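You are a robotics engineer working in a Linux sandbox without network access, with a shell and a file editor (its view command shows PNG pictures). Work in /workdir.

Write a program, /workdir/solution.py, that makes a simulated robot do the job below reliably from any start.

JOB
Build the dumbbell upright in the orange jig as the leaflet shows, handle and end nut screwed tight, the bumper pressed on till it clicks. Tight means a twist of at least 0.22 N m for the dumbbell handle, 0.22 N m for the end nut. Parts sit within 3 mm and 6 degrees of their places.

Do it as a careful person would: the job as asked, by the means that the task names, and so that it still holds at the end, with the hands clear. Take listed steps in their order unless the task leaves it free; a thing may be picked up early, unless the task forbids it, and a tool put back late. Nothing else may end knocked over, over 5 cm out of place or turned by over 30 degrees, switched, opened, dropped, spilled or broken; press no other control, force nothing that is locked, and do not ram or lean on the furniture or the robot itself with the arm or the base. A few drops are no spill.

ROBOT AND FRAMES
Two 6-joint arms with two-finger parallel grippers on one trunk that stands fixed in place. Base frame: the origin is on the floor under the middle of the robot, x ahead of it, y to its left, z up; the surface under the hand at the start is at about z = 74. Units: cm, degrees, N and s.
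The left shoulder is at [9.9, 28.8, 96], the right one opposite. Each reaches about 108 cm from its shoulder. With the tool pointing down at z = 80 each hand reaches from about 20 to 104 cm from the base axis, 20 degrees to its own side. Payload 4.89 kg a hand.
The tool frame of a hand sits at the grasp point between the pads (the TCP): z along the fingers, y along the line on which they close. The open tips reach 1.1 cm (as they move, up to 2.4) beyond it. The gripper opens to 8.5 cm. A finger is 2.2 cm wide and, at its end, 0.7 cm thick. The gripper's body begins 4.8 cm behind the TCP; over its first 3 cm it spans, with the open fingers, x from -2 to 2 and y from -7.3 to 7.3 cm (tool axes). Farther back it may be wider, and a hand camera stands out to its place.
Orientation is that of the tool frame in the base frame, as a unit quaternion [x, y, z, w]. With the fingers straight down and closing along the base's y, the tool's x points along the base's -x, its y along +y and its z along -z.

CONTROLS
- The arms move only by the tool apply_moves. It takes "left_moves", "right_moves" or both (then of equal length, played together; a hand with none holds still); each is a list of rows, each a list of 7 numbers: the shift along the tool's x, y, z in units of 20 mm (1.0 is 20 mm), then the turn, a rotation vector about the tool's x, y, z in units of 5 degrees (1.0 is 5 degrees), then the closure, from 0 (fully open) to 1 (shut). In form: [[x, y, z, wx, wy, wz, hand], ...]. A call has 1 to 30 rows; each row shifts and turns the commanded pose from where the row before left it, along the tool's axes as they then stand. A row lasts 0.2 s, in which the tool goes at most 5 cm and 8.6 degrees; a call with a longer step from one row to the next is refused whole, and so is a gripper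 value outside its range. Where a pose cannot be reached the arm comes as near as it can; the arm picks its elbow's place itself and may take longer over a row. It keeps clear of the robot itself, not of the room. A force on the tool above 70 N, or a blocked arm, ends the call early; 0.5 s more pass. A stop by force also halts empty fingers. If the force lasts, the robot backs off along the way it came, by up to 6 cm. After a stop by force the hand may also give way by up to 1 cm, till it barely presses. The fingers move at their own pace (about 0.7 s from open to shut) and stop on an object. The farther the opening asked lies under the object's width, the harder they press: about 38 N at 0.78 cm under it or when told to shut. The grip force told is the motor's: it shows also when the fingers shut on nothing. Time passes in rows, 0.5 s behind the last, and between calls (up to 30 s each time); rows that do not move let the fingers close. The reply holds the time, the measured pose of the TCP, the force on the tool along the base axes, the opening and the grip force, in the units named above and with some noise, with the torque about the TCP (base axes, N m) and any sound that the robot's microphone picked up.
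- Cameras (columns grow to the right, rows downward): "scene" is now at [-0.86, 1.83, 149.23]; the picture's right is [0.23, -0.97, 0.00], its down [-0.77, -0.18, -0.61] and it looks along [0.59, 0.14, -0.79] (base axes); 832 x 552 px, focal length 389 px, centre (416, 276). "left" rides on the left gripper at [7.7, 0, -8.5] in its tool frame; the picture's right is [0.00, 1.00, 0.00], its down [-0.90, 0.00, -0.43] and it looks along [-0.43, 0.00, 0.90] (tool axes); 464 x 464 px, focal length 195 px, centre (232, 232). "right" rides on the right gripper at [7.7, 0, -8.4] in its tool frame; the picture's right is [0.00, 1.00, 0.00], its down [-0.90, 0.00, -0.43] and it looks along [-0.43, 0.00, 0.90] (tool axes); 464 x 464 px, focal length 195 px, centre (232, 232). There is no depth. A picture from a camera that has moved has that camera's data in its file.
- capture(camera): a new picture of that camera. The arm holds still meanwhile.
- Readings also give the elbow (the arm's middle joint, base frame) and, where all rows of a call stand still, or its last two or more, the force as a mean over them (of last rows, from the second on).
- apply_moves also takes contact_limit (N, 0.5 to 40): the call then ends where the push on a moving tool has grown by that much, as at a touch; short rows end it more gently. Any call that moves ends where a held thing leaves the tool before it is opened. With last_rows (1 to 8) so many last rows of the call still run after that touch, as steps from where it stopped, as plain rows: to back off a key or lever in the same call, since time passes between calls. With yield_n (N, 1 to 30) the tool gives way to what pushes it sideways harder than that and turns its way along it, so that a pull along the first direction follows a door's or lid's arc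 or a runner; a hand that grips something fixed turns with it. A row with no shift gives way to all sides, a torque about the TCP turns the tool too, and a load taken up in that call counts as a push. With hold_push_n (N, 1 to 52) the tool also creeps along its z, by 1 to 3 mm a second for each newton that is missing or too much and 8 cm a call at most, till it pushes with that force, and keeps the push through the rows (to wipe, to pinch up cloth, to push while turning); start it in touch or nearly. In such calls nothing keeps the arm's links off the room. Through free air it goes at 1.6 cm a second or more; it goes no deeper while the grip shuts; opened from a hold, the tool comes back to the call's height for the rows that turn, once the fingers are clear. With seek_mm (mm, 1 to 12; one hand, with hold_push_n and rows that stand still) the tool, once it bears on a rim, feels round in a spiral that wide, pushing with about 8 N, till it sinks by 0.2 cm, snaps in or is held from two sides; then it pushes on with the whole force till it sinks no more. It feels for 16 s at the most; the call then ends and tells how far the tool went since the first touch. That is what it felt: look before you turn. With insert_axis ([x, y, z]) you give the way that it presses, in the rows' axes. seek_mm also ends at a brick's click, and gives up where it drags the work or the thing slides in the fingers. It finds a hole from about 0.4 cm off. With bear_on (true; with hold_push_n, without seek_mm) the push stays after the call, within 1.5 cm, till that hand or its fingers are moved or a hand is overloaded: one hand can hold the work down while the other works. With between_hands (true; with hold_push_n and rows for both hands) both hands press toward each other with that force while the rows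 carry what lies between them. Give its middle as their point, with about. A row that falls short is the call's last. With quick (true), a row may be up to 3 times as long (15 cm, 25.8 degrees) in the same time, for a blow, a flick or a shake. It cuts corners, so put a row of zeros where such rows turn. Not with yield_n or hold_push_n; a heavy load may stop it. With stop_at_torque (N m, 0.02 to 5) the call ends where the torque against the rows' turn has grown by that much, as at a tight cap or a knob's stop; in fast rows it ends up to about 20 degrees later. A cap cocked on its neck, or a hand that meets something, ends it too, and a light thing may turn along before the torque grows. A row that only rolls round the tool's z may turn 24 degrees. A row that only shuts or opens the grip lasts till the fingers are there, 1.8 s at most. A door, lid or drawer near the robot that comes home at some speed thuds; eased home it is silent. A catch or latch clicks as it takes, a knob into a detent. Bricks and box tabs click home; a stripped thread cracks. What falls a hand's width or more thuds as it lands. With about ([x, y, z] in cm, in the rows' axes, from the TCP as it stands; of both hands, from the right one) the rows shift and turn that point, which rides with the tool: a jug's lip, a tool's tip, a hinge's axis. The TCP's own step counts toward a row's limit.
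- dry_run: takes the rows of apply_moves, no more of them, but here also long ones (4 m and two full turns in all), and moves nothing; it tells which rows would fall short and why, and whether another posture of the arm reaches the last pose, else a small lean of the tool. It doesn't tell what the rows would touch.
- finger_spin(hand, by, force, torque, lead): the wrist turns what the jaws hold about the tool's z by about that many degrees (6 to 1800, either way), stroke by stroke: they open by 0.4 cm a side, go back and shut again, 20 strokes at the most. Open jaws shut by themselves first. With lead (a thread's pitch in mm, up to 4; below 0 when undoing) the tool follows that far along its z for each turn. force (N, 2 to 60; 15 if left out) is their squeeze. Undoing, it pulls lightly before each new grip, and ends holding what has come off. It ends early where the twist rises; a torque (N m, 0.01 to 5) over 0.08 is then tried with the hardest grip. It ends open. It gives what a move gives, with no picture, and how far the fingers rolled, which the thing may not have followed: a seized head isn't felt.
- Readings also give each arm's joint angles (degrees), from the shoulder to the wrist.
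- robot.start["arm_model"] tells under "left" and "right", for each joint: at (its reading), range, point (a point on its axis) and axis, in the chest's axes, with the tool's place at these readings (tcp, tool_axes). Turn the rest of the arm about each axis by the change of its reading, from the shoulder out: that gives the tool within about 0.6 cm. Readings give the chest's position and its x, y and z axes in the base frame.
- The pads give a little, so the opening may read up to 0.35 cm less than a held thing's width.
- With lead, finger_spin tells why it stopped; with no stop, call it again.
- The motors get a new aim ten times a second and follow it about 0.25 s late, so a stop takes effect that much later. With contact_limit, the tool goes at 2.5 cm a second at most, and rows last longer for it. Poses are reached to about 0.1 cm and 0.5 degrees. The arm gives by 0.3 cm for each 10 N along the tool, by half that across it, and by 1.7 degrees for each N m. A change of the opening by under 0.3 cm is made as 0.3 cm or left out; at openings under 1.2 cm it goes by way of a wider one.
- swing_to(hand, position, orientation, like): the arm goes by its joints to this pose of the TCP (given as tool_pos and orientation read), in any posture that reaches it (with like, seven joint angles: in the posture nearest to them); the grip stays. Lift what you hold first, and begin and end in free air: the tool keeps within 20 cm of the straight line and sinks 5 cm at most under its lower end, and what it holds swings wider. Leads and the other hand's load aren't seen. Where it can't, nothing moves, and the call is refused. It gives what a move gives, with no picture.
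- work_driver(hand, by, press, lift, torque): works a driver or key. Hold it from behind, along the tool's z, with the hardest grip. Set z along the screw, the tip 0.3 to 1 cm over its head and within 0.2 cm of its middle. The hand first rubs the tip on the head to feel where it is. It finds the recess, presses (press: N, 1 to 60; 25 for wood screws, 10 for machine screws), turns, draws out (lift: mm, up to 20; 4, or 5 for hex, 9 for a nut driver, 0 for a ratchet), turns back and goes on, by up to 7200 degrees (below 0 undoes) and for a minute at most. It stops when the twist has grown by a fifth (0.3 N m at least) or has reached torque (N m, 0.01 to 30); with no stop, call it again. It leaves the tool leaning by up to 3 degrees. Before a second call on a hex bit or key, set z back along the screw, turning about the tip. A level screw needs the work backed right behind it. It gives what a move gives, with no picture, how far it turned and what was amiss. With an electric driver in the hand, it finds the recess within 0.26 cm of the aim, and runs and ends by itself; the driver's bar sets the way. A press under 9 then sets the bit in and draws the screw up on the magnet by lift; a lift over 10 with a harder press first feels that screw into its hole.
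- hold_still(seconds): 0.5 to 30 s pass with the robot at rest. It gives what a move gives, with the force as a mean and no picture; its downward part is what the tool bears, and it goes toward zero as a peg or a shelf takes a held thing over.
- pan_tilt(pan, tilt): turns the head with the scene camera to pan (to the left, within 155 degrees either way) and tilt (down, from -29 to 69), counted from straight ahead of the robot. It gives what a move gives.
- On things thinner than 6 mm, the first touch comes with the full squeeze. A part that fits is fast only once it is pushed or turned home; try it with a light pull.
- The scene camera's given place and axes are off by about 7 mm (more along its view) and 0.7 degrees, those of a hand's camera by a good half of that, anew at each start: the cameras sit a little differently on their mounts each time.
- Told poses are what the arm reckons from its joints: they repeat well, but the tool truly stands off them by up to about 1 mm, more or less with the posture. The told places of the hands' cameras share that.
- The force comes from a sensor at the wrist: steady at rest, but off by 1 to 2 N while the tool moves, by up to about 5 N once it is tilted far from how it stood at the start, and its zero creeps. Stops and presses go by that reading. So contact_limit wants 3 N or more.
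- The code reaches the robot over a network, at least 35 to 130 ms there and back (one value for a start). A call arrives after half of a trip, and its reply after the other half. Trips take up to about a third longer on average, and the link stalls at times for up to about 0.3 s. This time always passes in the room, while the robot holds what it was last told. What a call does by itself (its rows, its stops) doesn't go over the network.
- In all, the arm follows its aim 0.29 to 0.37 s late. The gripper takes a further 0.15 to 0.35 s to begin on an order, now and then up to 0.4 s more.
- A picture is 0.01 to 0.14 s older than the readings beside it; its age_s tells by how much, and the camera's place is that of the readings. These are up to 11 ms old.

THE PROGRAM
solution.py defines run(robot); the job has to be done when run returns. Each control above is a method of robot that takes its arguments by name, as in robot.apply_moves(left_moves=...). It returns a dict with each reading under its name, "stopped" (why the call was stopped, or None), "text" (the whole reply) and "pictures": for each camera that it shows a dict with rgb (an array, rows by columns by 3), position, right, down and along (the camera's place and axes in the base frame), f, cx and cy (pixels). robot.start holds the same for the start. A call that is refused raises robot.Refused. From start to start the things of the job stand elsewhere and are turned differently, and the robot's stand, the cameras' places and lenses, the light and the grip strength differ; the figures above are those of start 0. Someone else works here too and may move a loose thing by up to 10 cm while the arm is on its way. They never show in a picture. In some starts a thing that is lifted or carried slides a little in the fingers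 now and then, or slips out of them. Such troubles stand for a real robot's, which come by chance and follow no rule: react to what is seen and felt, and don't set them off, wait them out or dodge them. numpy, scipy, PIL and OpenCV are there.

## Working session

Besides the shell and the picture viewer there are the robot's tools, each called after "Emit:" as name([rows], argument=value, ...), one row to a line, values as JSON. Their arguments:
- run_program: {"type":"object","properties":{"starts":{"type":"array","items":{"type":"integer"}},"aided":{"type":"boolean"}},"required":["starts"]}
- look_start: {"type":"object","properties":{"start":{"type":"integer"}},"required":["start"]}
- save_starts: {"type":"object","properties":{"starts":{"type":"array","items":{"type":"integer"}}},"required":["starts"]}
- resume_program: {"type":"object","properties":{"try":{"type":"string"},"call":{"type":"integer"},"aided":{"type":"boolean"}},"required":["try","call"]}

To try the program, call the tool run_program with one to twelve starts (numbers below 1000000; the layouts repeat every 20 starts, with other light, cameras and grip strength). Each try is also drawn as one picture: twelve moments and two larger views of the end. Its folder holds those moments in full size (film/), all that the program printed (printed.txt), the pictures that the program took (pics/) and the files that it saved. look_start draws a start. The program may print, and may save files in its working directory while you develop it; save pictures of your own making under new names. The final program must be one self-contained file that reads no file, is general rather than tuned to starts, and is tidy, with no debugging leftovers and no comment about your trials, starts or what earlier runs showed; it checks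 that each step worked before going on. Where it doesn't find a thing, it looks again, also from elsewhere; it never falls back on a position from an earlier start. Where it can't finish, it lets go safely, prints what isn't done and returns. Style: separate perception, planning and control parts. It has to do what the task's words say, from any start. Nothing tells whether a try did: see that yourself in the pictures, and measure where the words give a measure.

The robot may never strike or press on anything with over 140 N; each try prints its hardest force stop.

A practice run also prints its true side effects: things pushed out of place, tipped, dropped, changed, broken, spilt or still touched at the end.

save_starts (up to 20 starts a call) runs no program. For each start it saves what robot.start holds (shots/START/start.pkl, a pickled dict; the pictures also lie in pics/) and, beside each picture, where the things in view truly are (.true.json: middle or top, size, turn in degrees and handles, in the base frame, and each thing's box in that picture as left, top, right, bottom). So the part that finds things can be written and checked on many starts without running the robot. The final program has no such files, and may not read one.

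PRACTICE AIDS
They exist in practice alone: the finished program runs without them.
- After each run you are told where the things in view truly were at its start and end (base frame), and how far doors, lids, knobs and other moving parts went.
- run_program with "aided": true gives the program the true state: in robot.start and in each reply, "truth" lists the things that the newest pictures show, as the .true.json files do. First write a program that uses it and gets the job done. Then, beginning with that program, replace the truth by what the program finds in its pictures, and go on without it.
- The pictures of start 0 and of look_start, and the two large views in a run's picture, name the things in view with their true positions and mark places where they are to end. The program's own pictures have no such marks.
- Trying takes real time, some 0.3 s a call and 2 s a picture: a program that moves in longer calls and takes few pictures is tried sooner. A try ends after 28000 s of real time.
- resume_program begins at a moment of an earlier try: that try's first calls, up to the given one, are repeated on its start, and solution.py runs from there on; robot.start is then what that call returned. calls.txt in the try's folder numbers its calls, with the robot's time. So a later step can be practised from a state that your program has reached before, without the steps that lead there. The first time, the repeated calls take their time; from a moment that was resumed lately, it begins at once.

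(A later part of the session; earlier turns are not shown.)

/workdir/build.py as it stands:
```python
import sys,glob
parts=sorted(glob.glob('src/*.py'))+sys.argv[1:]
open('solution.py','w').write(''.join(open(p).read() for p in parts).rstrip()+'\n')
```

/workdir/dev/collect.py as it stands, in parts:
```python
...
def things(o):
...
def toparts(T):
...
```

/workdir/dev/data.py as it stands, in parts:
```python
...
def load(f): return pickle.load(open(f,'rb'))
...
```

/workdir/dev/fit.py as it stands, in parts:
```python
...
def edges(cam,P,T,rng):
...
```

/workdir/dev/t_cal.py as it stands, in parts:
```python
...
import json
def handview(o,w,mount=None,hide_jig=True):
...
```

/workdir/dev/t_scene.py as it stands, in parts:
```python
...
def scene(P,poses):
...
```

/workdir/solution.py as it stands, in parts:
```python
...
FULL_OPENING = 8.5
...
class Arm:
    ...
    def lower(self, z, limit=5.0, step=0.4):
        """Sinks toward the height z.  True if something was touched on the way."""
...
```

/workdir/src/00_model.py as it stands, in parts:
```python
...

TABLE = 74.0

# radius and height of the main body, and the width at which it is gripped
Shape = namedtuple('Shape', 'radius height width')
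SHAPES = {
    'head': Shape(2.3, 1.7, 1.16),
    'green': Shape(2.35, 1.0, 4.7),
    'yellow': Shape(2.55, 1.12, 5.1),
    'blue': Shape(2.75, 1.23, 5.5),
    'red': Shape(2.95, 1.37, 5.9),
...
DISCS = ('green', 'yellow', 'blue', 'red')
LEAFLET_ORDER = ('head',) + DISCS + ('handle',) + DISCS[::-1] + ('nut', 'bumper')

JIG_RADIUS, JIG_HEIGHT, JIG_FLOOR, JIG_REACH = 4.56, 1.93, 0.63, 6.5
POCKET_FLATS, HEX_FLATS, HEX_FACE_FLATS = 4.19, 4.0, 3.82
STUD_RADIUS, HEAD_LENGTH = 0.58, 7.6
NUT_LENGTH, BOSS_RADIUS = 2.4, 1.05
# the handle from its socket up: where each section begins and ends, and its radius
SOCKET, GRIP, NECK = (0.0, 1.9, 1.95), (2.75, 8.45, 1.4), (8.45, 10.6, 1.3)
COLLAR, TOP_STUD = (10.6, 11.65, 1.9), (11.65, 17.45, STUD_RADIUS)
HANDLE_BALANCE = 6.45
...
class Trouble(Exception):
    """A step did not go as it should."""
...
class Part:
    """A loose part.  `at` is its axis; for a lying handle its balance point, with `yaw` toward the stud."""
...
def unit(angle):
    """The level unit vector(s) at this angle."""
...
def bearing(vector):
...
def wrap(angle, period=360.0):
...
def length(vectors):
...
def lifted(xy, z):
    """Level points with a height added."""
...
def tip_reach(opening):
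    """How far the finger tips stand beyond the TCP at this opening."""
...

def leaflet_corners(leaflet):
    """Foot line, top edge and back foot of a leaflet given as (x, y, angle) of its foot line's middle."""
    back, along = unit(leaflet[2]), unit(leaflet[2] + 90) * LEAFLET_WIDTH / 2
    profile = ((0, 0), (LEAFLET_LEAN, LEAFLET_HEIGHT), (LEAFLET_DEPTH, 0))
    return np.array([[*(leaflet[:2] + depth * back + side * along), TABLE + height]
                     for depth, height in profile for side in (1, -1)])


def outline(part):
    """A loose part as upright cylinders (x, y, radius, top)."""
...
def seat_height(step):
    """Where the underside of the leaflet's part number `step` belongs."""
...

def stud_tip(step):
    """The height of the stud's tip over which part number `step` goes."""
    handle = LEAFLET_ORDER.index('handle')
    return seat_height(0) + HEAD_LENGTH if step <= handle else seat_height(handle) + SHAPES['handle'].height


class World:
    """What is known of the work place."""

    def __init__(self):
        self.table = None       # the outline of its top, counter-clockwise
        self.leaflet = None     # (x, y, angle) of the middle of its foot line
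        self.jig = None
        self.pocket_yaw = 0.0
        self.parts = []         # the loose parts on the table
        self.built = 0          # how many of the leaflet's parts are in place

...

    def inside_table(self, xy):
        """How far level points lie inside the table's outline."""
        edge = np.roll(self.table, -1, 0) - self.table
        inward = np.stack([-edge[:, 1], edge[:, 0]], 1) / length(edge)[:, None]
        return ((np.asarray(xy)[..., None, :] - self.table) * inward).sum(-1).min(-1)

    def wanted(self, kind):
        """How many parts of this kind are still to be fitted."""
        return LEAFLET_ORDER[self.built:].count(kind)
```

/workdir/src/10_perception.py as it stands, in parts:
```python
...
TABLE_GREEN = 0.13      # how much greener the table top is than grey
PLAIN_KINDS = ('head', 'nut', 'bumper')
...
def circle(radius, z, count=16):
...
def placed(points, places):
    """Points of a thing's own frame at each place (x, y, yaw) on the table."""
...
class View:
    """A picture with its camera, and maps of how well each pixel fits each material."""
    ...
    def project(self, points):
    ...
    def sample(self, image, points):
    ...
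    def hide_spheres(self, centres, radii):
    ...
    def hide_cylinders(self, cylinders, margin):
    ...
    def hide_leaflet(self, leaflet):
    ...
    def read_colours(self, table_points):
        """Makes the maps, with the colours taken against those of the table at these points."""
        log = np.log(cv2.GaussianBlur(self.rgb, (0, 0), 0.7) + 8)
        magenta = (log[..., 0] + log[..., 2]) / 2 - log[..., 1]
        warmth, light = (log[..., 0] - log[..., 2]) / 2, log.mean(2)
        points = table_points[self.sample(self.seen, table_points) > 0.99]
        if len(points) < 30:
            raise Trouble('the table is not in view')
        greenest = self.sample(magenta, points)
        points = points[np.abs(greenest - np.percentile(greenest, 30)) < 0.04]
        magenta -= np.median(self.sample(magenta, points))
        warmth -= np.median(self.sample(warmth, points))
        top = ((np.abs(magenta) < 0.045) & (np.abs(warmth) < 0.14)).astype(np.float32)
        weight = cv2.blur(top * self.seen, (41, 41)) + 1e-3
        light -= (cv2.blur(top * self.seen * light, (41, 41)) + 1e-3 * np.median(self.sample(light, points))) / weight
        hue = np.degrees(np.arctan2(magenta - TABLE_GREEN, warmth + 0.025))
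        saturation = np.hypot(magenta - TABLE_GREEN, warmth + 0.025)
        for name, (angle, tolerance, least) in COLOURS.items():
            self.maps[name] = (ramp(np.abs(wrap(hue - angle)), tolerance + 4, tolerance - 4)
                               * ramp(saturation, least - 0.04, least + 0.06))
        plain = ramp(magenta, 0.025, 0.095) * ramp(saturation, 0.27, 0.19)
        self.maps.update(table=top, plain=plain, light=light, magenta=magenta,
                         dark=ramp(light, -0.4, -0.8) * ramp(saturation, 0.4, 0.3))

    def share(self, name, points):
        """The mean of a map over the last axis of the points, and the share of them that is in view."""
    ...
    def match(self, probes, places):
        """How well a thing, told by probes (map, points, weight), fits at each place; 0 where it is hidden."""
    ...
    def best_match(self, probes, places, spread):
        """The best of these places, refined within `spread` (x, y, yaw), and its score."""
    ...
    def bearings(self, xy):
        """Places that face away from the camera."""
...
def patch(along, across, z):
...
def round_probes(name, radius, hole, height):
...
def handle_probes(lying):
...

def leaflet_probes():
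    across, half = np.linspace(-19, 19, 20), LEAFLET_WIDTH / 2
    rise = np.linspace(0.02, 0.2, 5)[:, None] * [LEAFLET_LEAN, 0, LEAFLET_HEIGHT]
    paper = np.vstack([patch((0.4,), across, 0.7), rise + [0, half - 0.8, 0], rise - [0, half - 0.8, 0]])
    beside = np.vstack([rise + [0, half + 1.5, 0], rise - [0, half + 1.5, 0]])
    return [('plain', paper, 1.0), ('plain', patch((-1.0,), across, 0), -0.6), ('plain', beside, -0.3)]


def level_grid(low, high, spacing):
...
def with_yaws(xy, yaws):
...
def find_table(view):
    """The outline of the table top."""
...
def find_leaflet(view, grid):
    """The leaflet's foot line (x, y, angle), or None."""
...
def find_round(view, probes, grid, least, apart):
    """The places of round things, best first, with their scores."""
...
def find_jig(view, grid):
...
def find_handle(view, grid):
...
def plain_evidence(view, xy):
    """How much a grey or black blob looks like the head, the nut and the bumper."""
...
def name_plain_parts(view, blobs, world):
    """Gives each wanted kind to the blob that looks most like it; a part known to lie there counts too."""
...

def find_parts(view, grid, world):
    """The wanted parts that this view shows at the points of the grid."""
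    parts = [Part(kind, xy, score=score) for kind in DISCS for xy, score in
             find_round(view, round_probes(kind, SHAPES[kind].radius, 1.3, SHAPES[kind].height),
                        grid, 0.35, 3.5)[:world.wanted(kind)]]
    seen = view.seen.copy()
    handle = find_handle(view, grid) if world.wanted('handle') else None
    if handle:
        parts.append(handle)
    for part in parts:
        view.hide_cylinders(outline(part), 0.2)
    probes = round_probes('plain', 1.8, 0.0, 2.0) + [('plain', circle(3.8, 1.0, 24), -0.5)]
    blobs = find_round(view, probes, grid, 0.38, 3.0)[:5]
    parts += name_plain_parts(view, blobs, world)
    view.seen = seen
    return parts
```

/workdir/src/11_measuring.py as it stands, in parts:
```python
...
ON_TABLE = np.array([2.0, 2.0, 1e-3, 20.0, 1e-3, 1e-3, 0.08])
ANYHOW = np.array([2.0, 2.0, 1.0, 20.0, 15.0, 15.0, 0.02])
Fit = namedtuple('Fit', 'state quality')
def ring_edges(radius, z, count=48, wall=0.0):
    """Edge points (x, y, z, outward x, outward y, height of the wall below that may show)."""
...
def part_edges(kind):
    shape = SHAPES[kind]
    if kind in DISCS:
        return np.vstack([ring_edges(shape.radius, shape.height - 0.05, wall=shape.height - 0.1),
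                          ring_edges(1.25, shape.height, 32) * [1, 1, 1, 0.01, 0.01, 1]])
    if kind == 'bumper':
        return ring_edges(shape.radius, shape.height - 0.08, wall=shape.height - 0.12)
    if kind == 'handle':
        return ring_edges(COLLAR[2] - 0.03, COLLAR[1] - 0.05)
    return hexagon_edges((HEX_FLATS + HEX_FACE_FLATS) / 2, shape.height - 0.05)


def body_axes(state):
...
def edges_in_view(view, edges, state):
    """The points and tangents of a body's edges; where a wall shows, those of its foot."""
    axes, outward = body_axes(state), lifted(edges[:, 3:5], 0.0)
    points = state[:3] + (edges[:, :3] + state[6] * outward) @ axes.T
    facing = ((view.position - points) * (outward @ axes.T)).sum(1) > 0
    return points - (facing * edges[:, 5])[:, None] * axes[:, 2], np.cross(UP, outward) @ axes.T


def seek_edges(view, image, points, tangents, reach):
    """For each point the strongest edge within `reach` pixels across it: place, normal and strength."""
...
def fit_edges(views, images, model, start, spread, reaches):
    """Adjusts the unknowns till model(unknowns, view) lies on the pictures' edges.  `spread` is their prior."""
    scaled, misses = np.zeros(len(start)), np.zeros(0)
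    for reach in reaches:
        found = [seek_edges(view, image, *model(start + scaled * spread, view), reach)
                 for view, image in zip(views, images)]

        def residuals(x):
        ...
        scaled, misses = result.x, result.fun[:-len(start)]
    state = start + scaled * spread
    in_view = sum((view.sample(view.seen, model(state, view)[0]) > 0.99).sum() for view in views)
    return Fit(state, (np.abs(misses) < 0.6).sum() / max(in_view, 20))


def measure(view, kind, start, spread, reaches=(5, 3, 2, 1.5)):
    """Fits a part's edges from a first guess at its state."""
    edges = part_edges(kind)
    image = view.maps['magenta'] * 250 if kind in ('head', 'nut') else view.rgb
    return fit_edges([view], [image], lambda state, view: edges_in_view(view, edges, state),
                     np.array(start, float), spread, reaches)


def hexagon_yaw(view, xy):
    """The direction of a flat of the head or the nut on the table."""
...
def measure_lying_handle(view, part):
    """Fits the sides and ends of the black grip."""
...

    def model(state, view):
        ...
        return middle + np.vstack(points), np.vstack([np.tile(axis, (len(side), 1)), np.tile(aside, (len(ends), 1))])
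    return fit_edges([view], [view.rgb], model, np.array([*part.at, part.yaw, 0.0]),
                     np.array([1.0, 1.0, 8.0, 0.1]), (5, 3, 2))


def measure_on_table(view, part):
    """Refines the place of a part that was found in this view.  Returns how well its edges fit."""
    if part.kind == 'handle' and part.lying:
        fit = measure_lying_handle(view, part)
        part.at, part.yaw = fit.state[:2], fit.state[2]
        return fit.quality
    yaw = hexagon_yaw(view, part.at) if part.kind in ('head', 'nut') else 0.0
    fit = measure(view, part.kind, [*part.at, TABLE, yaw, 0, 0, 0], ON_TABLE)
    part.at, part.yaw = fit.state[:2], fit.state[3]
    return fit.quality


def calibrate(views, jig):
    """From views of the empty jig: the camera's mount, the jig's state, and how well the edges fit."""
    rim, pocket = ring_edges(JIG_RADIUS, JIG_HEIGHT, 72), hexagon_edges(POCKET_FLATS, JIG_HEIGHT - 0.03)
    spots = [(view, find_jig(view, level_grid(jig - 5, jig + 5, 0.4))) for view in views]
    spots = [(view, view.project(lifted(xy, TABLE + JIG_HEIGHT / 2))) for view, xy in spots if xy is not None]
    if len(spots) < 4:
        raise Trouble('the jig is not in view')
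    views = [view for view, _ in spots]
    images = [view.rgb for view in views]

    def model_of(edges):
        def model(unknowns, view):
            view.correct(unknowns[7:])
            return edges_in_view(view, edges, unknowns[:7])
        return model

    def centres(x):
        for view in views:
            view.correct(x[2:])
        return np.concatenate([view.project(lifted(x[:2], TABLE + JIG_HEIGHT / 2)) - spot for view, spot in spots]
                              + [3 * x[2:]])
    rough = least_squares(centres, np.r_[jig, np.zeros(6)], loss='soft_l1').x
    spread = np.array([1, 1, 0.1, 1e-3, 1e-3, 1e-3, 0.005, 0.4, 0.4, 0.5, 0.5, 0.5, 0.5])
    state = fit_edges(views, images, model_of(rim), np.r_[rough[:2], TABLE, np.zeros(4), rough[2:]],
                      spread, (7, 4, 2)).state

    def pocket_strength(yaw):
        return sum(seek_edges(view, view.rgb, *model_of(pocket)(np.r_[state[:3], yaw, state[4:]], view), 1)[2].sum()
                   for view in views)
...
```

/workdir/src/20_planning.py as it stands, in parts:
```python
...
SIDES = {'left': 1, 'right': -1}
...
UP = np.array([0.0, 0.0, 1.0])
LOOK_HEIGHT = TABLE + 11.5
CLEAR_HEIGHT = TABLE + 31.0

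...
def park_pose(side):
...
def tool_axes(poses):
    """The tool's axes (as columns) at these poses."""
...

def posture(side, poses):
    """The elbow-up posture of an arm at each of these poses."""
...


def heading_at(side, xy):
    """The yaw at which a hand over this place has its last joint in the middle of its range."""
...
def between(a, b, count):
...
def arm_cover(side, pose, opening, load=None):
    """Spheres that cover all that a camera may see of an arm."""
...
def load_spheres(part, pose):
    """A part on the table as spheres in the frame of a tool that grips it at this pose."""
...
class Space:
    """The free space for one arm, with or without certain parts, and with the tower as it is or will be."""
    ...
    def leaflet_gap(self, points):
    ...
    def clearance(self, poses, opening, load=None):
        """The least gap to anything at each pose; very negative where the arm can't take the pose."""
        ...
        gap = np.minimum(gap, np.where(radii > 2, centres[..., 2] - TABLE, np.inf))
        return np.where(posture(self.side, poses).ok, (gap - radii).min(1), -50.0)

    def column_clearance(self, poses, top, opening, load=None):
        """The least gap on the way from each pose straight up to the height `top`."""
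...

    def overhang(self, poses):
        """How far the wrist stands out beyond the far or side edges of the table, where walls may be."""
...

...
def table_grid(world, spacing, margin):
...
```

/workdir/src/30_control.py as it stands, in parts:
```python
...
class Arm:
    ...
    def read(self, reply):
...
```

View /workdir/pics/m1.png

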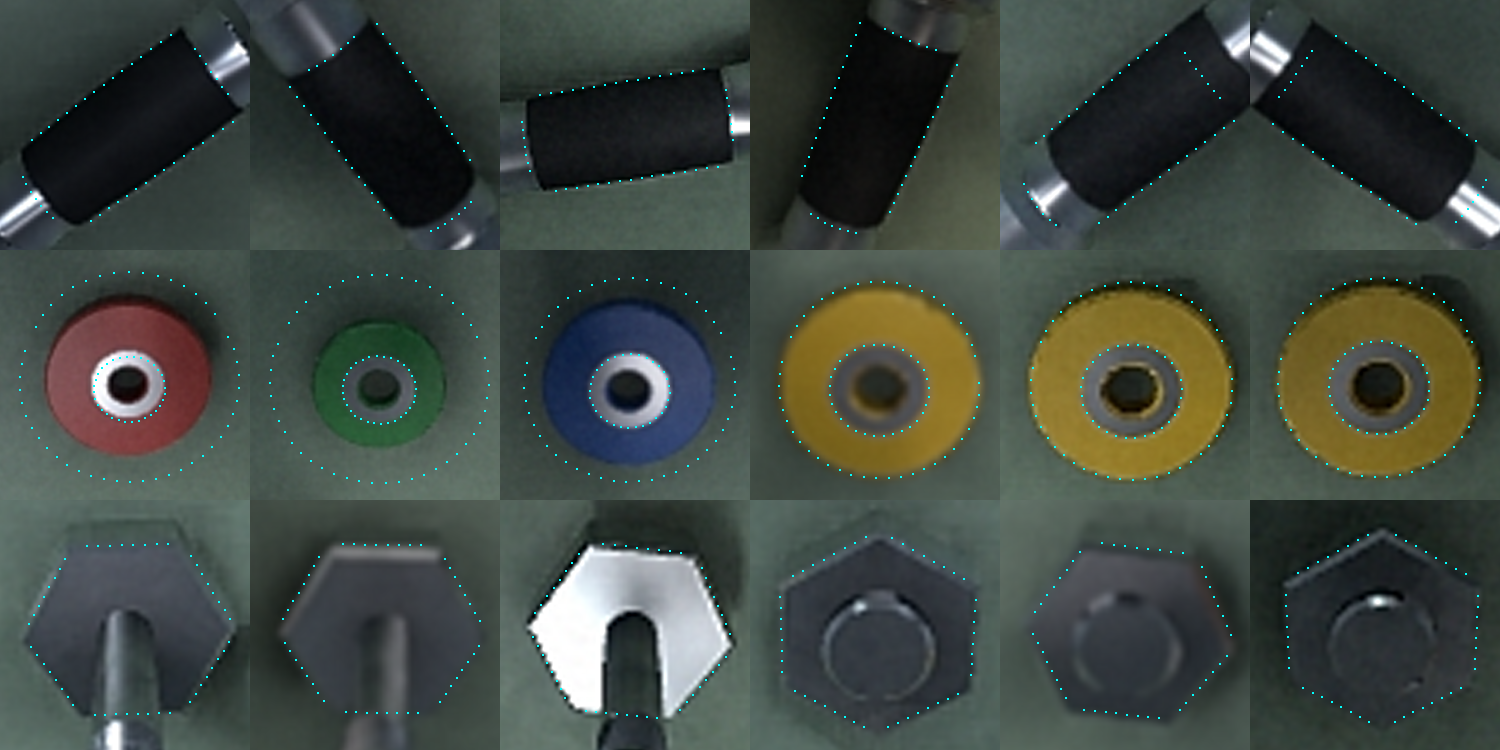

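```bash
cd /workdir; cat > dev/ed.py <<'E'
def sub(f,a,b):
    p='/workdir/src/'+f; s=open(p).read(); assert s.count(a)>=1,(f,a); open(p,'w').write(s.replace(a,b))
def cut(f,a,b,new):
    p='/workdir/src/'+f; s=open(p).read(); i=s.index(a); j=s.index(b,i) if b else len(s); open(p,'w').write(s[:i]+new+s[j:])
E
python - <<'E'
import sys; sys.path.insert(0,'dev')
from ed import *
cut('11_measuring.py','    scaled, misses = np.zeros(len(start))','    in_view = sum(','''    scaled, nudges = np.zeros(len(start)), np.eye(len(start)) * 1e-4
    for reach in reaches:
        found = [seek_edges(view, image, *model(start + scaled * spread, view), reach)
                 for view, image in zip(views, images)]

        def residuals(x):
            return np.concatenate([((view.project(model(start + x * spread, view)[0]) - at) * across).sum(1)[power > 0]
                                   for view, (at, across, power) in zip(views, found)])
        misses = residuals(scaled)
        slopes = np.stack([residuals(scaled + nudge) - misses for nudge in nudges], 1) / 1e-4
        step = np.zeros(len(start))
        for tolerance in np.geomspace(reach, max(0.3, reach / 5), 6):
            weighted = slopes.T / (1 + ((misses + slopes @ step) / tolerance) ** 2)
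            step = -np.linalg.solve(weighted @ slopes + 0.1 * np.eye(len(start)), weighted @ misses + 0.1 * scaled)
        scaled, misses = scaled + step, misses + slopes @ step
    state = start + scaled * spread
''')
sub('11_measuring.py','''        return np.vstack([ring_edges(shape.radius, shape.height - 0.05, wall=shape.height - 0.1),
                          ring_edges(1.25, shape.height, 32) * [1, 1, 1, 0.01, 0.01, 1]])''','''        return np.vstack([ring_edges(shape.radius - 0.02, shape.height - 0.05, wall=shape.height - 0.1),
                          ring_edges(HUB_RADIUS, shape.height, 32)])''')
sub('00_model.py','NUT_LENGTH, BOSS_RADIUS = 2.4, 1.05','NUT_LENGTH, BOSS_RADIUS, HUB_RADIUS = 2.4, 1.05, 1.24')
sub('11_measuring.py','''    axes, outward = body_axes(state), lifted(edges[:, 3:5], 0.0)
    points = state[:3] + (edges[:, :3] + state[6] * outward) @ axes.T
    facing = ((view.position - points) * (outward @ axes.T)).sum(1) > 0
    return points - (facing * edges[:, 5])[:, None] * axes[:, 2], np.cross(UP, outward) @ axes.T''','''    axes, outward = body_axes(state), lifted(edges[:, 3:5], 0.0)
    points = state[:3] + (edges[:, :3] + state[6] * outward) @ axes.T
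    facing = np.clip(((view.position - points) * (outward @ axes.T)).sum(1), 0, 1)
    return points - (facing * edges[:, 5])[:, None] * axes[:, 2], np.cross(UP, outward) @ axes.T''')
sub('11_measuring.py','''    return fit_edges([view], [view.rgb], model, np.array([*part.at, part.yaw, 0.0]),
                     np.array([1.0, 1.0, 8.0, 0.1]), (5, 3, 2))''','''    along = with_yaws(part.at + np.arange(-1.5, 1.6, 0.1)[:, None] * unit(part.yaw), [part.yaw])
    top = patch(np.linspace(*GRIP[:2], 20), (-0.6, 0, 0.6), 1.2) + [-HANDLE_BALANCE, 0, SOCKET[2]]
    light = view.share('light', placed(top, along))[0]
    return fit_edges([view], [view.rgb], model, np.r_[along[np.argmin(light)], 0.0],
                     np.array([1.0, 1.0, 8.0, 0.1]), (5, 3, 2))''')
sub('00_model.py','(2.75, 8.45, 1.4)','(2.75, 8.45, 1.42)')
E
cd dev; python t7.py | tail -1;python t_cal.py | head -4; python t6.py | grep -v -e WRONG -e MISSED
```

```text
[('r', -0.02, 0.97), ('r', -0.02, 0.97), ('b', -0.02, 0.93), ('g', 0.01, 0.97), ('h', 0.01, 0.85), ('r', -0.02, 0.91), ('y', -0.04, 0.79), ('b', -0.12, 0.57), ('h', -0.0, 0.85), ('y', -0.02, 0.79), ('r', -0.01, 1.0), ('r', -0.02, 0.9), ('y', -0.04, 0.66), ('g', 0.01, 0.84), ('h', 0.02, 0.74), ('y', -0.03, 0.81), ('r', -0.14, 0.55), ('r', -0.01, 0.91), ('y', -0.04, 0.65), ('b', -0.01, 0.81), ('h', 0.01, 0.85), ('r', -0.02, 0.96), ('b', -0.01, 0.93), ('b', -0.02, 0.76), ('h', 0.02, 0.85), ('r', -0.17, 0.49), ('g', 0.01, 0.8), ('h', 0.01, 0.85)]
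start20 l 8 [ 0.091 -0.532  0.054  0.14   0.051 -0.261] [67.762 18.785 74.021 29.868  0.001] 0.98 0.2
start20 r 5 [-0.193 -0.078  0.154 -0.25  -0.082  0.427] [67.78  18.804 74.01  30.217 -0.004] 0.99 0.1
start28 l 8 [ 0.668 -0.237 -0.88  -0.283 -0.173  0.309] [62.825 18.858 73.993 30.174 -0.001] 0.97 0.2
start28 r 6 [ 0.048 -0.422  0.044 -0.156  0.154 -0.529] [62.79  18.864 74.095 29.717  0.001] 0.98 0.2
('bumper', False) 11 rough [0.22 0.78] err [0.1  0.15 0.21] yaw [22.93 27.  ] q [1. 1. 1.] sc [0.85 0.87 0.95]
('bumper', True) 6 rough [0.16 0.2 ] err [0.09 0.13 0.15] yaw [15.42 27.06] q [0.97 0.99 1.  ] sc [0.92 0.93 0.95]
('disc', False) 94 rough [0.17 0.96] err [0.13 0.27 0.38] yaw [18.06 29.98] q [0.36 0.43 0.91] sc [0.62 0.82 0.99]
('disc', True) 22 rough [0.14 0.28] err [0.08 0.17 0.25] yaw [12.22 28.39] q [0.49 0.58 0.84] sc [0.99 0.99 0.99]
('handle', False) 3 rough [0.28 0.87] err [0.42 0.61 0.66] yaw [ 9.83 16.95] q [0.28 0.39 0.83] sc [0.8  0.81 0.84]
('handle', True) 6 rough [0.63 0.92] err [0.34 0.49 0.52] yaw [ 8.12 12.46] q [0.74 0.79 0.85] sc [0.89 0.9  0.93]
('head', False) 8 rough [0.46 0.73] err [0.13 0.2  0.23] yaw [ 0.68 26.61] q [0.27 0.48 0.85] sc [0.81 0.86 0.91]
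('head', True) 6 rough [0.16 0.27] err [0.09 0.15 0.15] yaw [0.99 2.59] q [0.67 0.68 0.72] sc [0.71 0.77 0.84]
('nut', False) 11 rough [0.57 0.92] err [0.12 0.2  0.58] yaw [ 0.8  24.22] q [0.25 0.48 0.67] sc [0.75 0.92 0.98]
('nut', True) 6 rough [0.3 0.4] err [0.1  0.16 0.18] yaw [0.61 1.03] q [0.56 0.66 0.79] sc [0.95 0.97 0.99]
0.06827343028524648
```

```bash
cd /workdir; python - <<'E'
import sys; sys.path.insert(0,'dev')
from ed import *
sub('10_perception.py',"self.maps.update(table=top, plain=plain, light=light, magenta=magenta,","self.maps.update(table=top, plain=plain, light=light, magenta=magenta, warmth=warmth,")
cut('11_measuring.py',"    image = view.maps['magenta'] * 250","    return fit_edges([view], [image]","""    image = view.rgb
    if kind in DISCS:
        image = 100 * np.dstack([view.maps['magenta'], view.maps['warmth']])
    if kind in ('head', 'nut'):
        image = 250 * view.maps['magenta']
""")
E
cd dev; python t7.py | tail -1; python t6.py | grep disc
cat > t8.py <<'E'
from t_cal import *
C=load('cal16.pkl'); E=[];Z=[]
for d,(w,M) in C.items():
  T=toparts(things(load(d+'/scene.pkl')))[0]
  for side in SIDES:
    S={}
    for f in glob.glob(f'{d}/*_{side}*.pkl'):
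        o=load(f); v,g=handview(o,w,M[side])
        for i,q in enumerate(T):
            uv=v.project(lifted(q.at,75))
            if q.kind in DISCS and abs(uv-[232,200]).max()<120 and length(lifted(q.at,75)-v.position)<28 and v.sample(v.seen,circle(3.2,75)+[*q.at,0]).min()>.9:
                f1=measure(v,q.kind,[*(q.at+.15),74,0,0,0,0],ON_TABLE); S.setdefault(i,[]).append(f1.state[:2])
                f2=measure(v,q.kind,f1.state,ANYHOW); Z.append(np.r_[f2.state[[2,4,5]],f1.quality,f1.state[6]])
    for i,a in S.items():
        if len(a)>1: E+=list(length(a-np.mean(a,0)))
print(len(E),np.percentile(E,[50,90,100])); Z=np.array(Z); print(len(Z),np.percentile(Z,[0,10,50,90,100],axis=0))
E
python t8.py
```

```text
[('r', -0.04, 1.0), ('r', -0.04, 0.99), ('b', -0.02, 0.94), ('g', -0.02, 0.99), ('h', 0.01, 0.85), ('r', -0.02, 0.7), ('y', -0.01, 0.78), ('b', 0.01, 0.51), ('h', 0.0, 0.85), ('y', 0.01, 0.86), ('r', -0.02, 0.9), ('r', -0.02, 0.89), ('y', 0.02, 0.76), ('g', 0.01, 0.9), ('h', 0.02, 0.74), ('y', -0.01, 0.65), ('r', 0.02, 0.64), ('r', -0.02, 0.84), ('y', 0.01, 0.62), ('b', -0.01, 0.94), ('h', 0.01, 0.85), ('r', -0.03, 0.96), ('b', -0.0, 0.82), ('b', -0.01, 0.78), ('h', 0.02, 0.85), ('r', 0.04, 0.64), ('g', -0.01, 1.0), ('h', 0.01, 0.85)]
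('disc', False) 94 rough [0.17 0.96] err [0.11 0.19 0.69] yaw [15.91 29.98] q [0.32 0.49 0.68] sc [0.62 0.82 0.99]
('disc', True) 22 rough [0.14 0.28] err [0.07 0.1  0.15] yaw [19.18 27.3 ] q [0.51 0.64 0.85] sc [0.99 0.99 0.99]
89 [0.02 0.06 0.12]
111 [[71.84 -4.43 -3.44  0.41 -0.11]
 [73.02 -1.1  -0.82  0.59 -0.07]
 [73.32  0.22  0.15  0.79 -0.01]
 [73.62  1.49  1.54  0.96  0.03]
 [73.95  4.02 11.14  1.    0.06]]
```

```bash
cd /workdir; python - <<'E'
import sys; sys.path.insert(0,'dev')
from ed import *
cut('10_perception.py',"        magenta -= np.median(","        top = ((np","""        table_magenta, table_warmth = np.median(self.sample(magenta, points)), np.median(self.sample(warmth, points))
        magenta, warmth = magenta - table_magenta, warmth - table_warmth
        balanced = self.rgb * np.exp([0.025 - table_warmth, table_magenta + TABLE_GREEN, table_warmth - 0.025])
        chroma = (balanced @ [[0.5, 0.5], [-1, 0], [0.5, -0.5]]).astype(np.float32)
""")
sub('10_perception.py',"warmth=warmth,","chroma=chroma,")
sub('11_measuring.py',"100 * np.dstack([view.maps['magenta'], view.maps['warmth']])","2 * view.maps['chroma']")
E
cd dev; python t7.py | tail -1; python t6.py | grep disc; python t8.py
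```

```text
[('r', -0.03, 0.89), ('r', -0.04, 0.84), ('b', -0.03, 0.86), ('g', -0.04, 0.82), ('h', 0.01, 0.85), ('r', -0.03, 0.8), ('y', -0.03, 0.82), ('b', 0.0, 0.84), ('h', 0.0, 0.85), ('y', -0.01, 0.81), ('r', -0.01, 0.9), ('r', -0.02, 0.81), ('y', -0.01, 0.8), ('g', -0.0, 0.8), ('h', 0.02, 0.74), ('y', -0.03, 0.84), ('r', 0.0, 0.78), ('r', -0.02, 0.81), ('y', -0.04, 0.74), ('b', -0.02, 0.85), ('h', 0.01, 0.85), ('r', -0.03, 0.86), ('b', -0.01, 0.8), ('b', -0.03, 0.89), ('h', 0.02, 0.85), ('r', 0.02, 0.72), ('g', -0.03, 0.85), ('h', 0.01, 0.85)]
('disc', False) 94 rough [0.17 0.96] err [0.11 0.21 0.44] yaw [17.95 29.99] q [0.29 0.62 0.84] sc [0.62 0.82 0.99]
('disc', True) 22 rough [0.14 0.28] err [0.07 0.11 0.16] yaw [11.68 25.77] q [0.72 0.78 0.82] sc [0.99 0.99 0.99]
89 [0.03 0.05 0.13]
111 [[72.9  -7.38 -7.38  0.62 -0.06]
 [73.11 -1.54 -0.69  0.72 -0.04]
 [73.48 -0.17  0.19  0.81 -0.02]
 [73.69  1.16  1.59  0.94  0.01]
 [73.8   8.68  8.73  1.    0.03]]
```

```bash
cd /workdir/dev; cat > t9.py <<'E'
from t_cal import *
C=load('cal16.pkl'); Z={}
for d,(w,M) in C.items():
  T=toparts(things(load(d+'/scene.pkl')))[0]
  for side in SIDES:
    for f in glob.glob(f'{d}/*_{side}*.pkl'):
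        o=load(f); v,g=handview(o,w,M[side])
        for i,q in enumerate(T):
            uv=v.project(lifted(q.at,75))
            if q.kind in DISCS and abs(uv-[232,200]).max()<120 and length(lifted(q.at,75)-v.position)<28 and v.sample(v.seen,circle(3.2,75)+[*q.at,0]).min()>.9:
                s=measure(v,q.kind,[*(q.at+.15),74,0,0,0,0],ON_TABLE).state; s[6]=0
                e=part_edges(q.kind); P,Tn=edges_in_view(v,e,s); at,ac,pw=seek_edges(v,2*v.maps['chroma'],P,Tn,2)
                out=v.project(P+.01*lifted(e[:,3:5],0))-v.project(P); r=((at-v.project(P))*ac).sum(1)/(out*ac).sum(1)*.01
                fc=((v.position[:2]-P[:,:2])*e[:,3:5]).sum(1); o_=np.arange(len(e))<48
                Z.setdefault(q.kind,[]).append([np.median(r[m&(pw>0)]) if (m&(pw>0)).any() else np.nan for m in(o_&(fc<-2),o_&(abs(fc)<2),o_&(fc>2),~o_&(fc<0),~o_&(fc>0))])
for k,a in Z.items(): print(k,np.nanmedian(a,0),np.nanstd(a,0))
E
python t9.py
```

```text
blue [-0.04 -0.03 -0.1   0.01  0.  ] [0.02 0.02 0.03 0.02 0.02]
red [-0.04 -0.03 -0.13  0.01 -0.01] [0.02 0.02 0.05 0.02 0.02]
yellow [-0.03 -0.03 -0.15  0.01 -0.  ] [0.02 0.02 0.05 0.02 0.02]
green [-0.03 -0.03 -0.14  0.03  0.01] [0.02 0.03 0.04 0.02 0.03]
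```

```bash
cd /workdir; python - <<'E'
import sys; sys.path.insert(0,'dev')
from ed import *
sub('11_measuring.py',"ring_edges(shape.radius - 0.02, shape.height - 0.05, wall=shape.height - 0.1)","ring_edges(shape.radius - 0.05, shape.height - 0.05, 64)")
sub('00_model.py',"2.4, 1.05, 1.24","2.4, 1.05, 1.25")
cut('11_measuring.py',"    edges = part_edges(kind)\n","    if kind in ('head', 'nut'):","""    edges, start, image = part_edges(kind), np.array(start, float), view.rgb
    if kind in DISCS:
        # the near rim fades into the side wall, so only the far rim and the hub are used
        toward = (view.position - start[:3]) @ body_axes(start)
        edges = edges[(edges[:, 3:5] @ toward[:2] < SHAPES[kind].radius) | (length(edges[:, :2]) < HUB_RADIUS + 0.1)]
        image = 2 * view.maps['chroma']
""")
sub('11_measuring.py',"""edges_in_view(view, edges, state),
                     np.array(start, float), spread, reaches)""","""edges_in_view(view, edges, state), start, spread, reaches)""")
sub('11_measuring.py',"ANYHOW = ","""IN_HAND = np.array([0.3, 0.3, 0.1, 3.0, 3.0, 3.0, 0.02])
ANYHOW = """)
cut('11_measuring.py',"def measure_on_table","def calibrate",'''def measure_on_table(view, part):
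    """Refines the place of a part that was found in this view, if its edges fit."""
    if part.lying:
        state, part.score = measure_lying_handle(view, part)
        yaw = state[2]
    else:
        yaw = hexagon_yaw(view, part.at) if part.kind in ('head', 'nut') else 0.0
        state, part.score = measure(view, part.kind, [*part.at, TABLE, yaw, 0, 0, 0], ON_TABLE)
        yaw = state[3]
    if part.score > 0.45:
        part.at, part.yaw = state[:2], yaw
    return part.score > 0.45


def follow_parts(view, world):
    """Brings the known parts that this close view shows up to date.  Returns those that it measured."""
    measured, seen = [], view.seen.copy()
    for part in sorted(world.parts, key=lambda part: (part.kind in PLAIN_KINDS, part.kind == 'handle')):
        probes, here = part_probes(part), np.array([[*part.at, part.yaw]])
        if length(part.at - view.position[:2]) > 24:
            continue
        near = part.at + level_grid((-2.0, -2.0), (2.1, 2.1), 0.4)
        places = with_yaws(near, part.yaw + np.arange(-16, 17, 4)) if part.lying else view.bearings(near)
        place, score = view.best_match(probes, places, (0.4, 0.4, 3 * part.lying))
        bare, shown = view.share('table', placed(probes[0][1], here))
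        if score > 0.5 and view.share('table', placed(probes[0][1], place[None]))[1][0] > 0.85:
            part.at, part.yaw = place[:2], place[2] if part.lying else part.yaw
            if measure_on_table(view, part):
                measured.append(part)
        elif shown[0] > 0.85 and bare[0] > 0.7:
            world.parts.remove(part)
            continue
        if part.kind == 'handle':
            view.hide_cylinders(outline(part), 0.0)
    view.seen = seen
    return measured


def find_tabs(views, jig, pocket_yaw):
    """The direction of the jig's two bolting tabs; they stand off two opposite flats of the pocket."""
    probes = [('orange', patch((-5.9, -5.1, 5.1, 5.9), (-0.7, 0.7), 0.4), 1.0)]
    places = with_yaws(jig[None], pocket_yaw + np.arange(0, 180, 60))
    return places[np.argmax(sum(view.match(probes, places) for view in views)), 2]


''')
sub('10_perception.py',"def leaflet_probes():",'''def part_probes(part):
    if part.kind == 'handle':
        return handle_probes(part.lying)
    if part.kind in DISCS:
        return round_probes(part.kind, SHAPES[part.kind].radius, HUB_RADIUS, SHAPES[part.kind].height)
    return round_probes('plain', 1.8, 0.0, 2.0) + [('plain', circle(3.8, 1.0, 24), -0.3)]


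def leaflet_probes():''')
cut('10_perception.py',"def find_parts","",'''def find_parts(view, grid, world, least):
    """The wanted parts that this view shows at the points of the grid with at least this score."""
    parts = [Part(kind, xy, score=score) for kind in DISCS for xy, score in
             find_round(view, part_probes(Part(kind, None)), grid, least, 3.5)[:world.wanted(kind)]]
    seen = view.seen.copy()
    handle = find_handle(view, grid) if world.wanted('handle') else None
    if handle and handle.score > least + 0.2:
        parts.append(handle)
    for part in parts:
        view.hide_cylinders(outline(part), 0.2)
    blobs = find_round(view, part_probes(Part('nut', None)), grid, least + 0.1, 3.0)[:5]
    parts += name_plain_parts(view, blobs, world)
    view.seen = seen
    return parts


''')
sub('00_model.py',"JIG_RADIUS, JIG_HEIGHT, JIG_FLOOR, JIG_REACH = 4.56, 1.93, 0.63, 6.5","JIG_RADIUS, JIG_HEIGHT, JIG_FLOOR, JIG_TAB = 4.56, 1.93, 0.63, 5.4")
cut('00_model.py',"        self.pocket_yaw = 0.0","    def inside_table",'''        self.jig_yaw = None     # toward one of its tabs, which is also toward a flat of its pocket
        self.parts = []         # the loose parts on the table
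        self.built = 0          # how many of the leaflet's parts are in place
        self.set_on = False     # the next part is on the others, but not yet fastened
        self.nut_yaw = 0.0

    def tower(self, built=None):
        """The jig and what stands in it as upright cylinders (x, y, radius, top)."""
        built = self.built + self.set_on if built is None else built
        levels = [(JIG_RADIUS, TABLE + JIG_HEIGHT)]
        levels += [(SHAPES[kind].radius, seat_height(step + 1)) for step, kind in enumerate(LEAFLET_ORDER[:built])]
        if built:
            levels.append((STUD_RADIUS, stud_tip(built) + 0.6 * self.set_on))
        if self.jig_yaw is None:
            tabs = [(*self.jig, JIG_TAB + 1.4, TABLE + 0.8)]
        else:
            tabs = [(*(self.jig + side * JIG_TAB * unit(self.jig_yaw)), 1.4, TABLE + 0.8) for side in (1, -1)]
        return [(*self.jig, radius, top) for radius, top in levels] + tabs

''')
sub('00_model.py',"LEAFLET_ORDER[self.built:].count(kind)","LEAFLET_ORDER[self.built + self.set_on:].count(kind)")
cut('00_model.py',"def stud_tip","class World",'''def stud_tip(step):
    """The height of the tip over which part number `step` goes."""
    if step <= HANDLE_STEP:
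        return seat_height(0) + HEAD_LENGTH if step else TABLE + JIG_HEIGHT
    if step <= NUT_STEP:
        return seat_height(HANDLE_STEP) + SHAPES['handle'].height
    return seat_height(NUT_STEP) + NUT_LENGTH


''')
sub('00_model.py',"\nJIG_RADIUS,","HANDLE_STEP, NUT_STEP = LEAFLET_ORDER.index('handle'), LEAFLET_ORDER.index('nut')\n\nJIG_RADIUS,")
sub('00_model.py',"def leaflet_corners",'''def grip_width(part):
    return 2 * STUD_RADIUS if part.kind == 'handle' and not part.lying else SHAPES[part.kind].width


def leaflet_corners''')
# planning
sub('20_planning.py',"LOOK_HEIGHT = TABLE + 11.5\n","")
sub('20_planning.py',"(gap - radii).min(1), -50.0)","(gap - radii - 0.5 * (radii > 2)).min(1), -50.0)")
cut('20_planning.py',"    def column_clearance","    def overhang",'''    def approach_clearance(self, poses, opening, load=None):
        """The least gap at each pose, on the way to it along the tool's axis, and on the lift from it."""
        ways = [backed(poses, LOOK_DISTANCE * t) for t in (0, 0.15, 0.5, 1)] + [raised(poses, CARRY_LIFT)]
        return np.min([self.clearance(way, opening, load) for way in ways], 0)

''')
sub('20_planning.py',"CLEAR_HEIGHT =","LOOK_DISTANCE, CARRY_LIFT = 9.0, 4.8\nCLEAR_HEIGHT =")
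sub('20_planning.py',"def posture(side, poses):",'''def backed(poses, distance):
    """Poses drawn back along the tool's axis."""
    poses = np.array(poses, float)
    poses[..., :3] -= distance * tool_axes(poses)[..., 2]
    return poses


def raised(poses, distance):
    return poses + np.array([0, 0, distance, 0, 0])


def posture(side, poses):''')
E
cat > src/21_choices.py <<'E'
# ---- choosing grasps and places ----

Grasp = namedtuple('Grasp', 'part side pose opening gap cost')
# how far above the table the finger tips grip each kind; the head and the upright handle go by their studs
TIP_HEIGHT = {'head': 2.6, 'handle': COLLAR[1] + 0.3, 'nut': 0.3, 'bumper': 0.35}
HANDLE_TILT = 45.0      # the lying handle is taken at this pitch and stood up at the opposite one
HANDLE_DEPTH = 1.1      # how far beyond the TCP its axis then lies
LOOK_ASIDE = 5.0        # how far past the stud a part is held to see both
LEAST_GAP = 0.05


def grasp_pose(part, yaw, pitch):
    pose = np.array([*part.at, TABLE, yaw, pitch])
    if part.lying:
        return backed(raised(pose, SOCKET[2]), HANDLE_DEPTH)
    tips = TIP_HEIGHT.get(part.kind, 0.15) + 1.1 * abs(np.sin(np.radians(pitch)))
    return backed(raised(pose, tips), tip_reach(grip_width(part)))


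def grasp_openings(part):
    """The openings with which a part may be approached, the better first."""
    if part.kind in ('head', 'handle'):
        return [5.4, 4.6]
    return [grip_width(part) + 1.7, grip_width(part) + 0.9]


def is_covered(world, part):
    """Whether the lying handle reaches over this part."""
    return any(length(part.at - [x, y]) < SHAPES[part.kind].radius + radius - 0.25
               for other in world.parts if other.lying and other is not part for x, y, radius, _ in outline(other))


def best_grasp(world, side, part, pitches=(0.0,), built=None, without=None):
    """The best grasp of this arm on a part at one of these pitches, or None."""
    if is_covered(world, part):
        return None
    heading = heading_at(side, part.at)
    if part.lying:
        turns = [0] if any(pitches) else [0, 180]
        yaws = heading + wrap(part.yaw + np.array(turns) - heading)
    elif part.kind == 'nut':
        yaws = heading + wrap(part.yaw + np.arange(0, 360, 60) - heading)
    else:
        yaws = heading + np.arange(-150, 151, 10)
    poses = np.array([grasp_pose(part, yaw, pitch) for yaw in yaws for pitch in pitches])
    space, arm = Space(world, side, without or part, built), posture(side, poses)
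    liked_roll = 70 if part.kind in ('handle', 'nut') and not part.lying else 0
    effort = (np.abs(arm.roll - liked_roll) / 60 + np.abs(poses[:, 4]) / 10 + np.maximum(arm.stretch - 76, 0) / 2
              + space.overhang(poses) / 3)
    best = None
    for rank, opening in enumerate(grasp_openings(part)):
        gap = space.approach_clearance(poses, opening)
        cost = effort + 2.0 * rank + 8 * np.maximum(0.8 - gap, 0) + 0.7 * np.maximum(2.5 - gap, 0)
        i = np.argmin(np.where(gap > LEAST_GAP, cost, np.inf))
        if gap[i] > LEAST_GAP and (best is None or cost[i] < best.cost):
            best = Grasp(part, side, poses[i], opening, gap[i], cost[i])
    return best


def station(world, side, step, liked_yaws=None):
    """The pose in which this arm holds part number `step` over its stud, or None if it can't work there."""
    part, heading = Part(LEAFLET_ORDER[step], world.jig), heading_at(side, world.jig)
    space = Space(world, side, built=step)
    for yaw in heading + np.array([0, 40, -40, 80, -80]) if liked_yaws is None else liked_yaws:
        held = grasp_pose(part, yaw, 0.0)
        pose = raised(held, stud_tip(step) + 1.5 - TABLE)
        poses = np.array([pose, beside(pose), raised(pose, 2.0)])
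        if (space.clearance(poses, grip_width(part), load_spheres(part, held)).min() > 0.6
                and posture(side, poses).stretch.max() < 79.5):
            return pose
    return None


def beside(pose):
    return pose + np.array([*(LOOK_ASIDE * unit(pose[3])), 0, 0, 0])


def station_yaws(world, side, part, pose):
    """Yaws at which to bring a part, gripped at this pose, to the jig, the better first."""
    heading, roll = heading_at(side, world.jig), posture(side, pose).roll[0]
    if part.kind == 'head':
        yaws = heading + wrap(pose[3] - part.yaw + world.jig_yaw + np.arange(0, 360, 60) - heading)
    else:
        yaws = heading + np.arange(-140, 141, 20)
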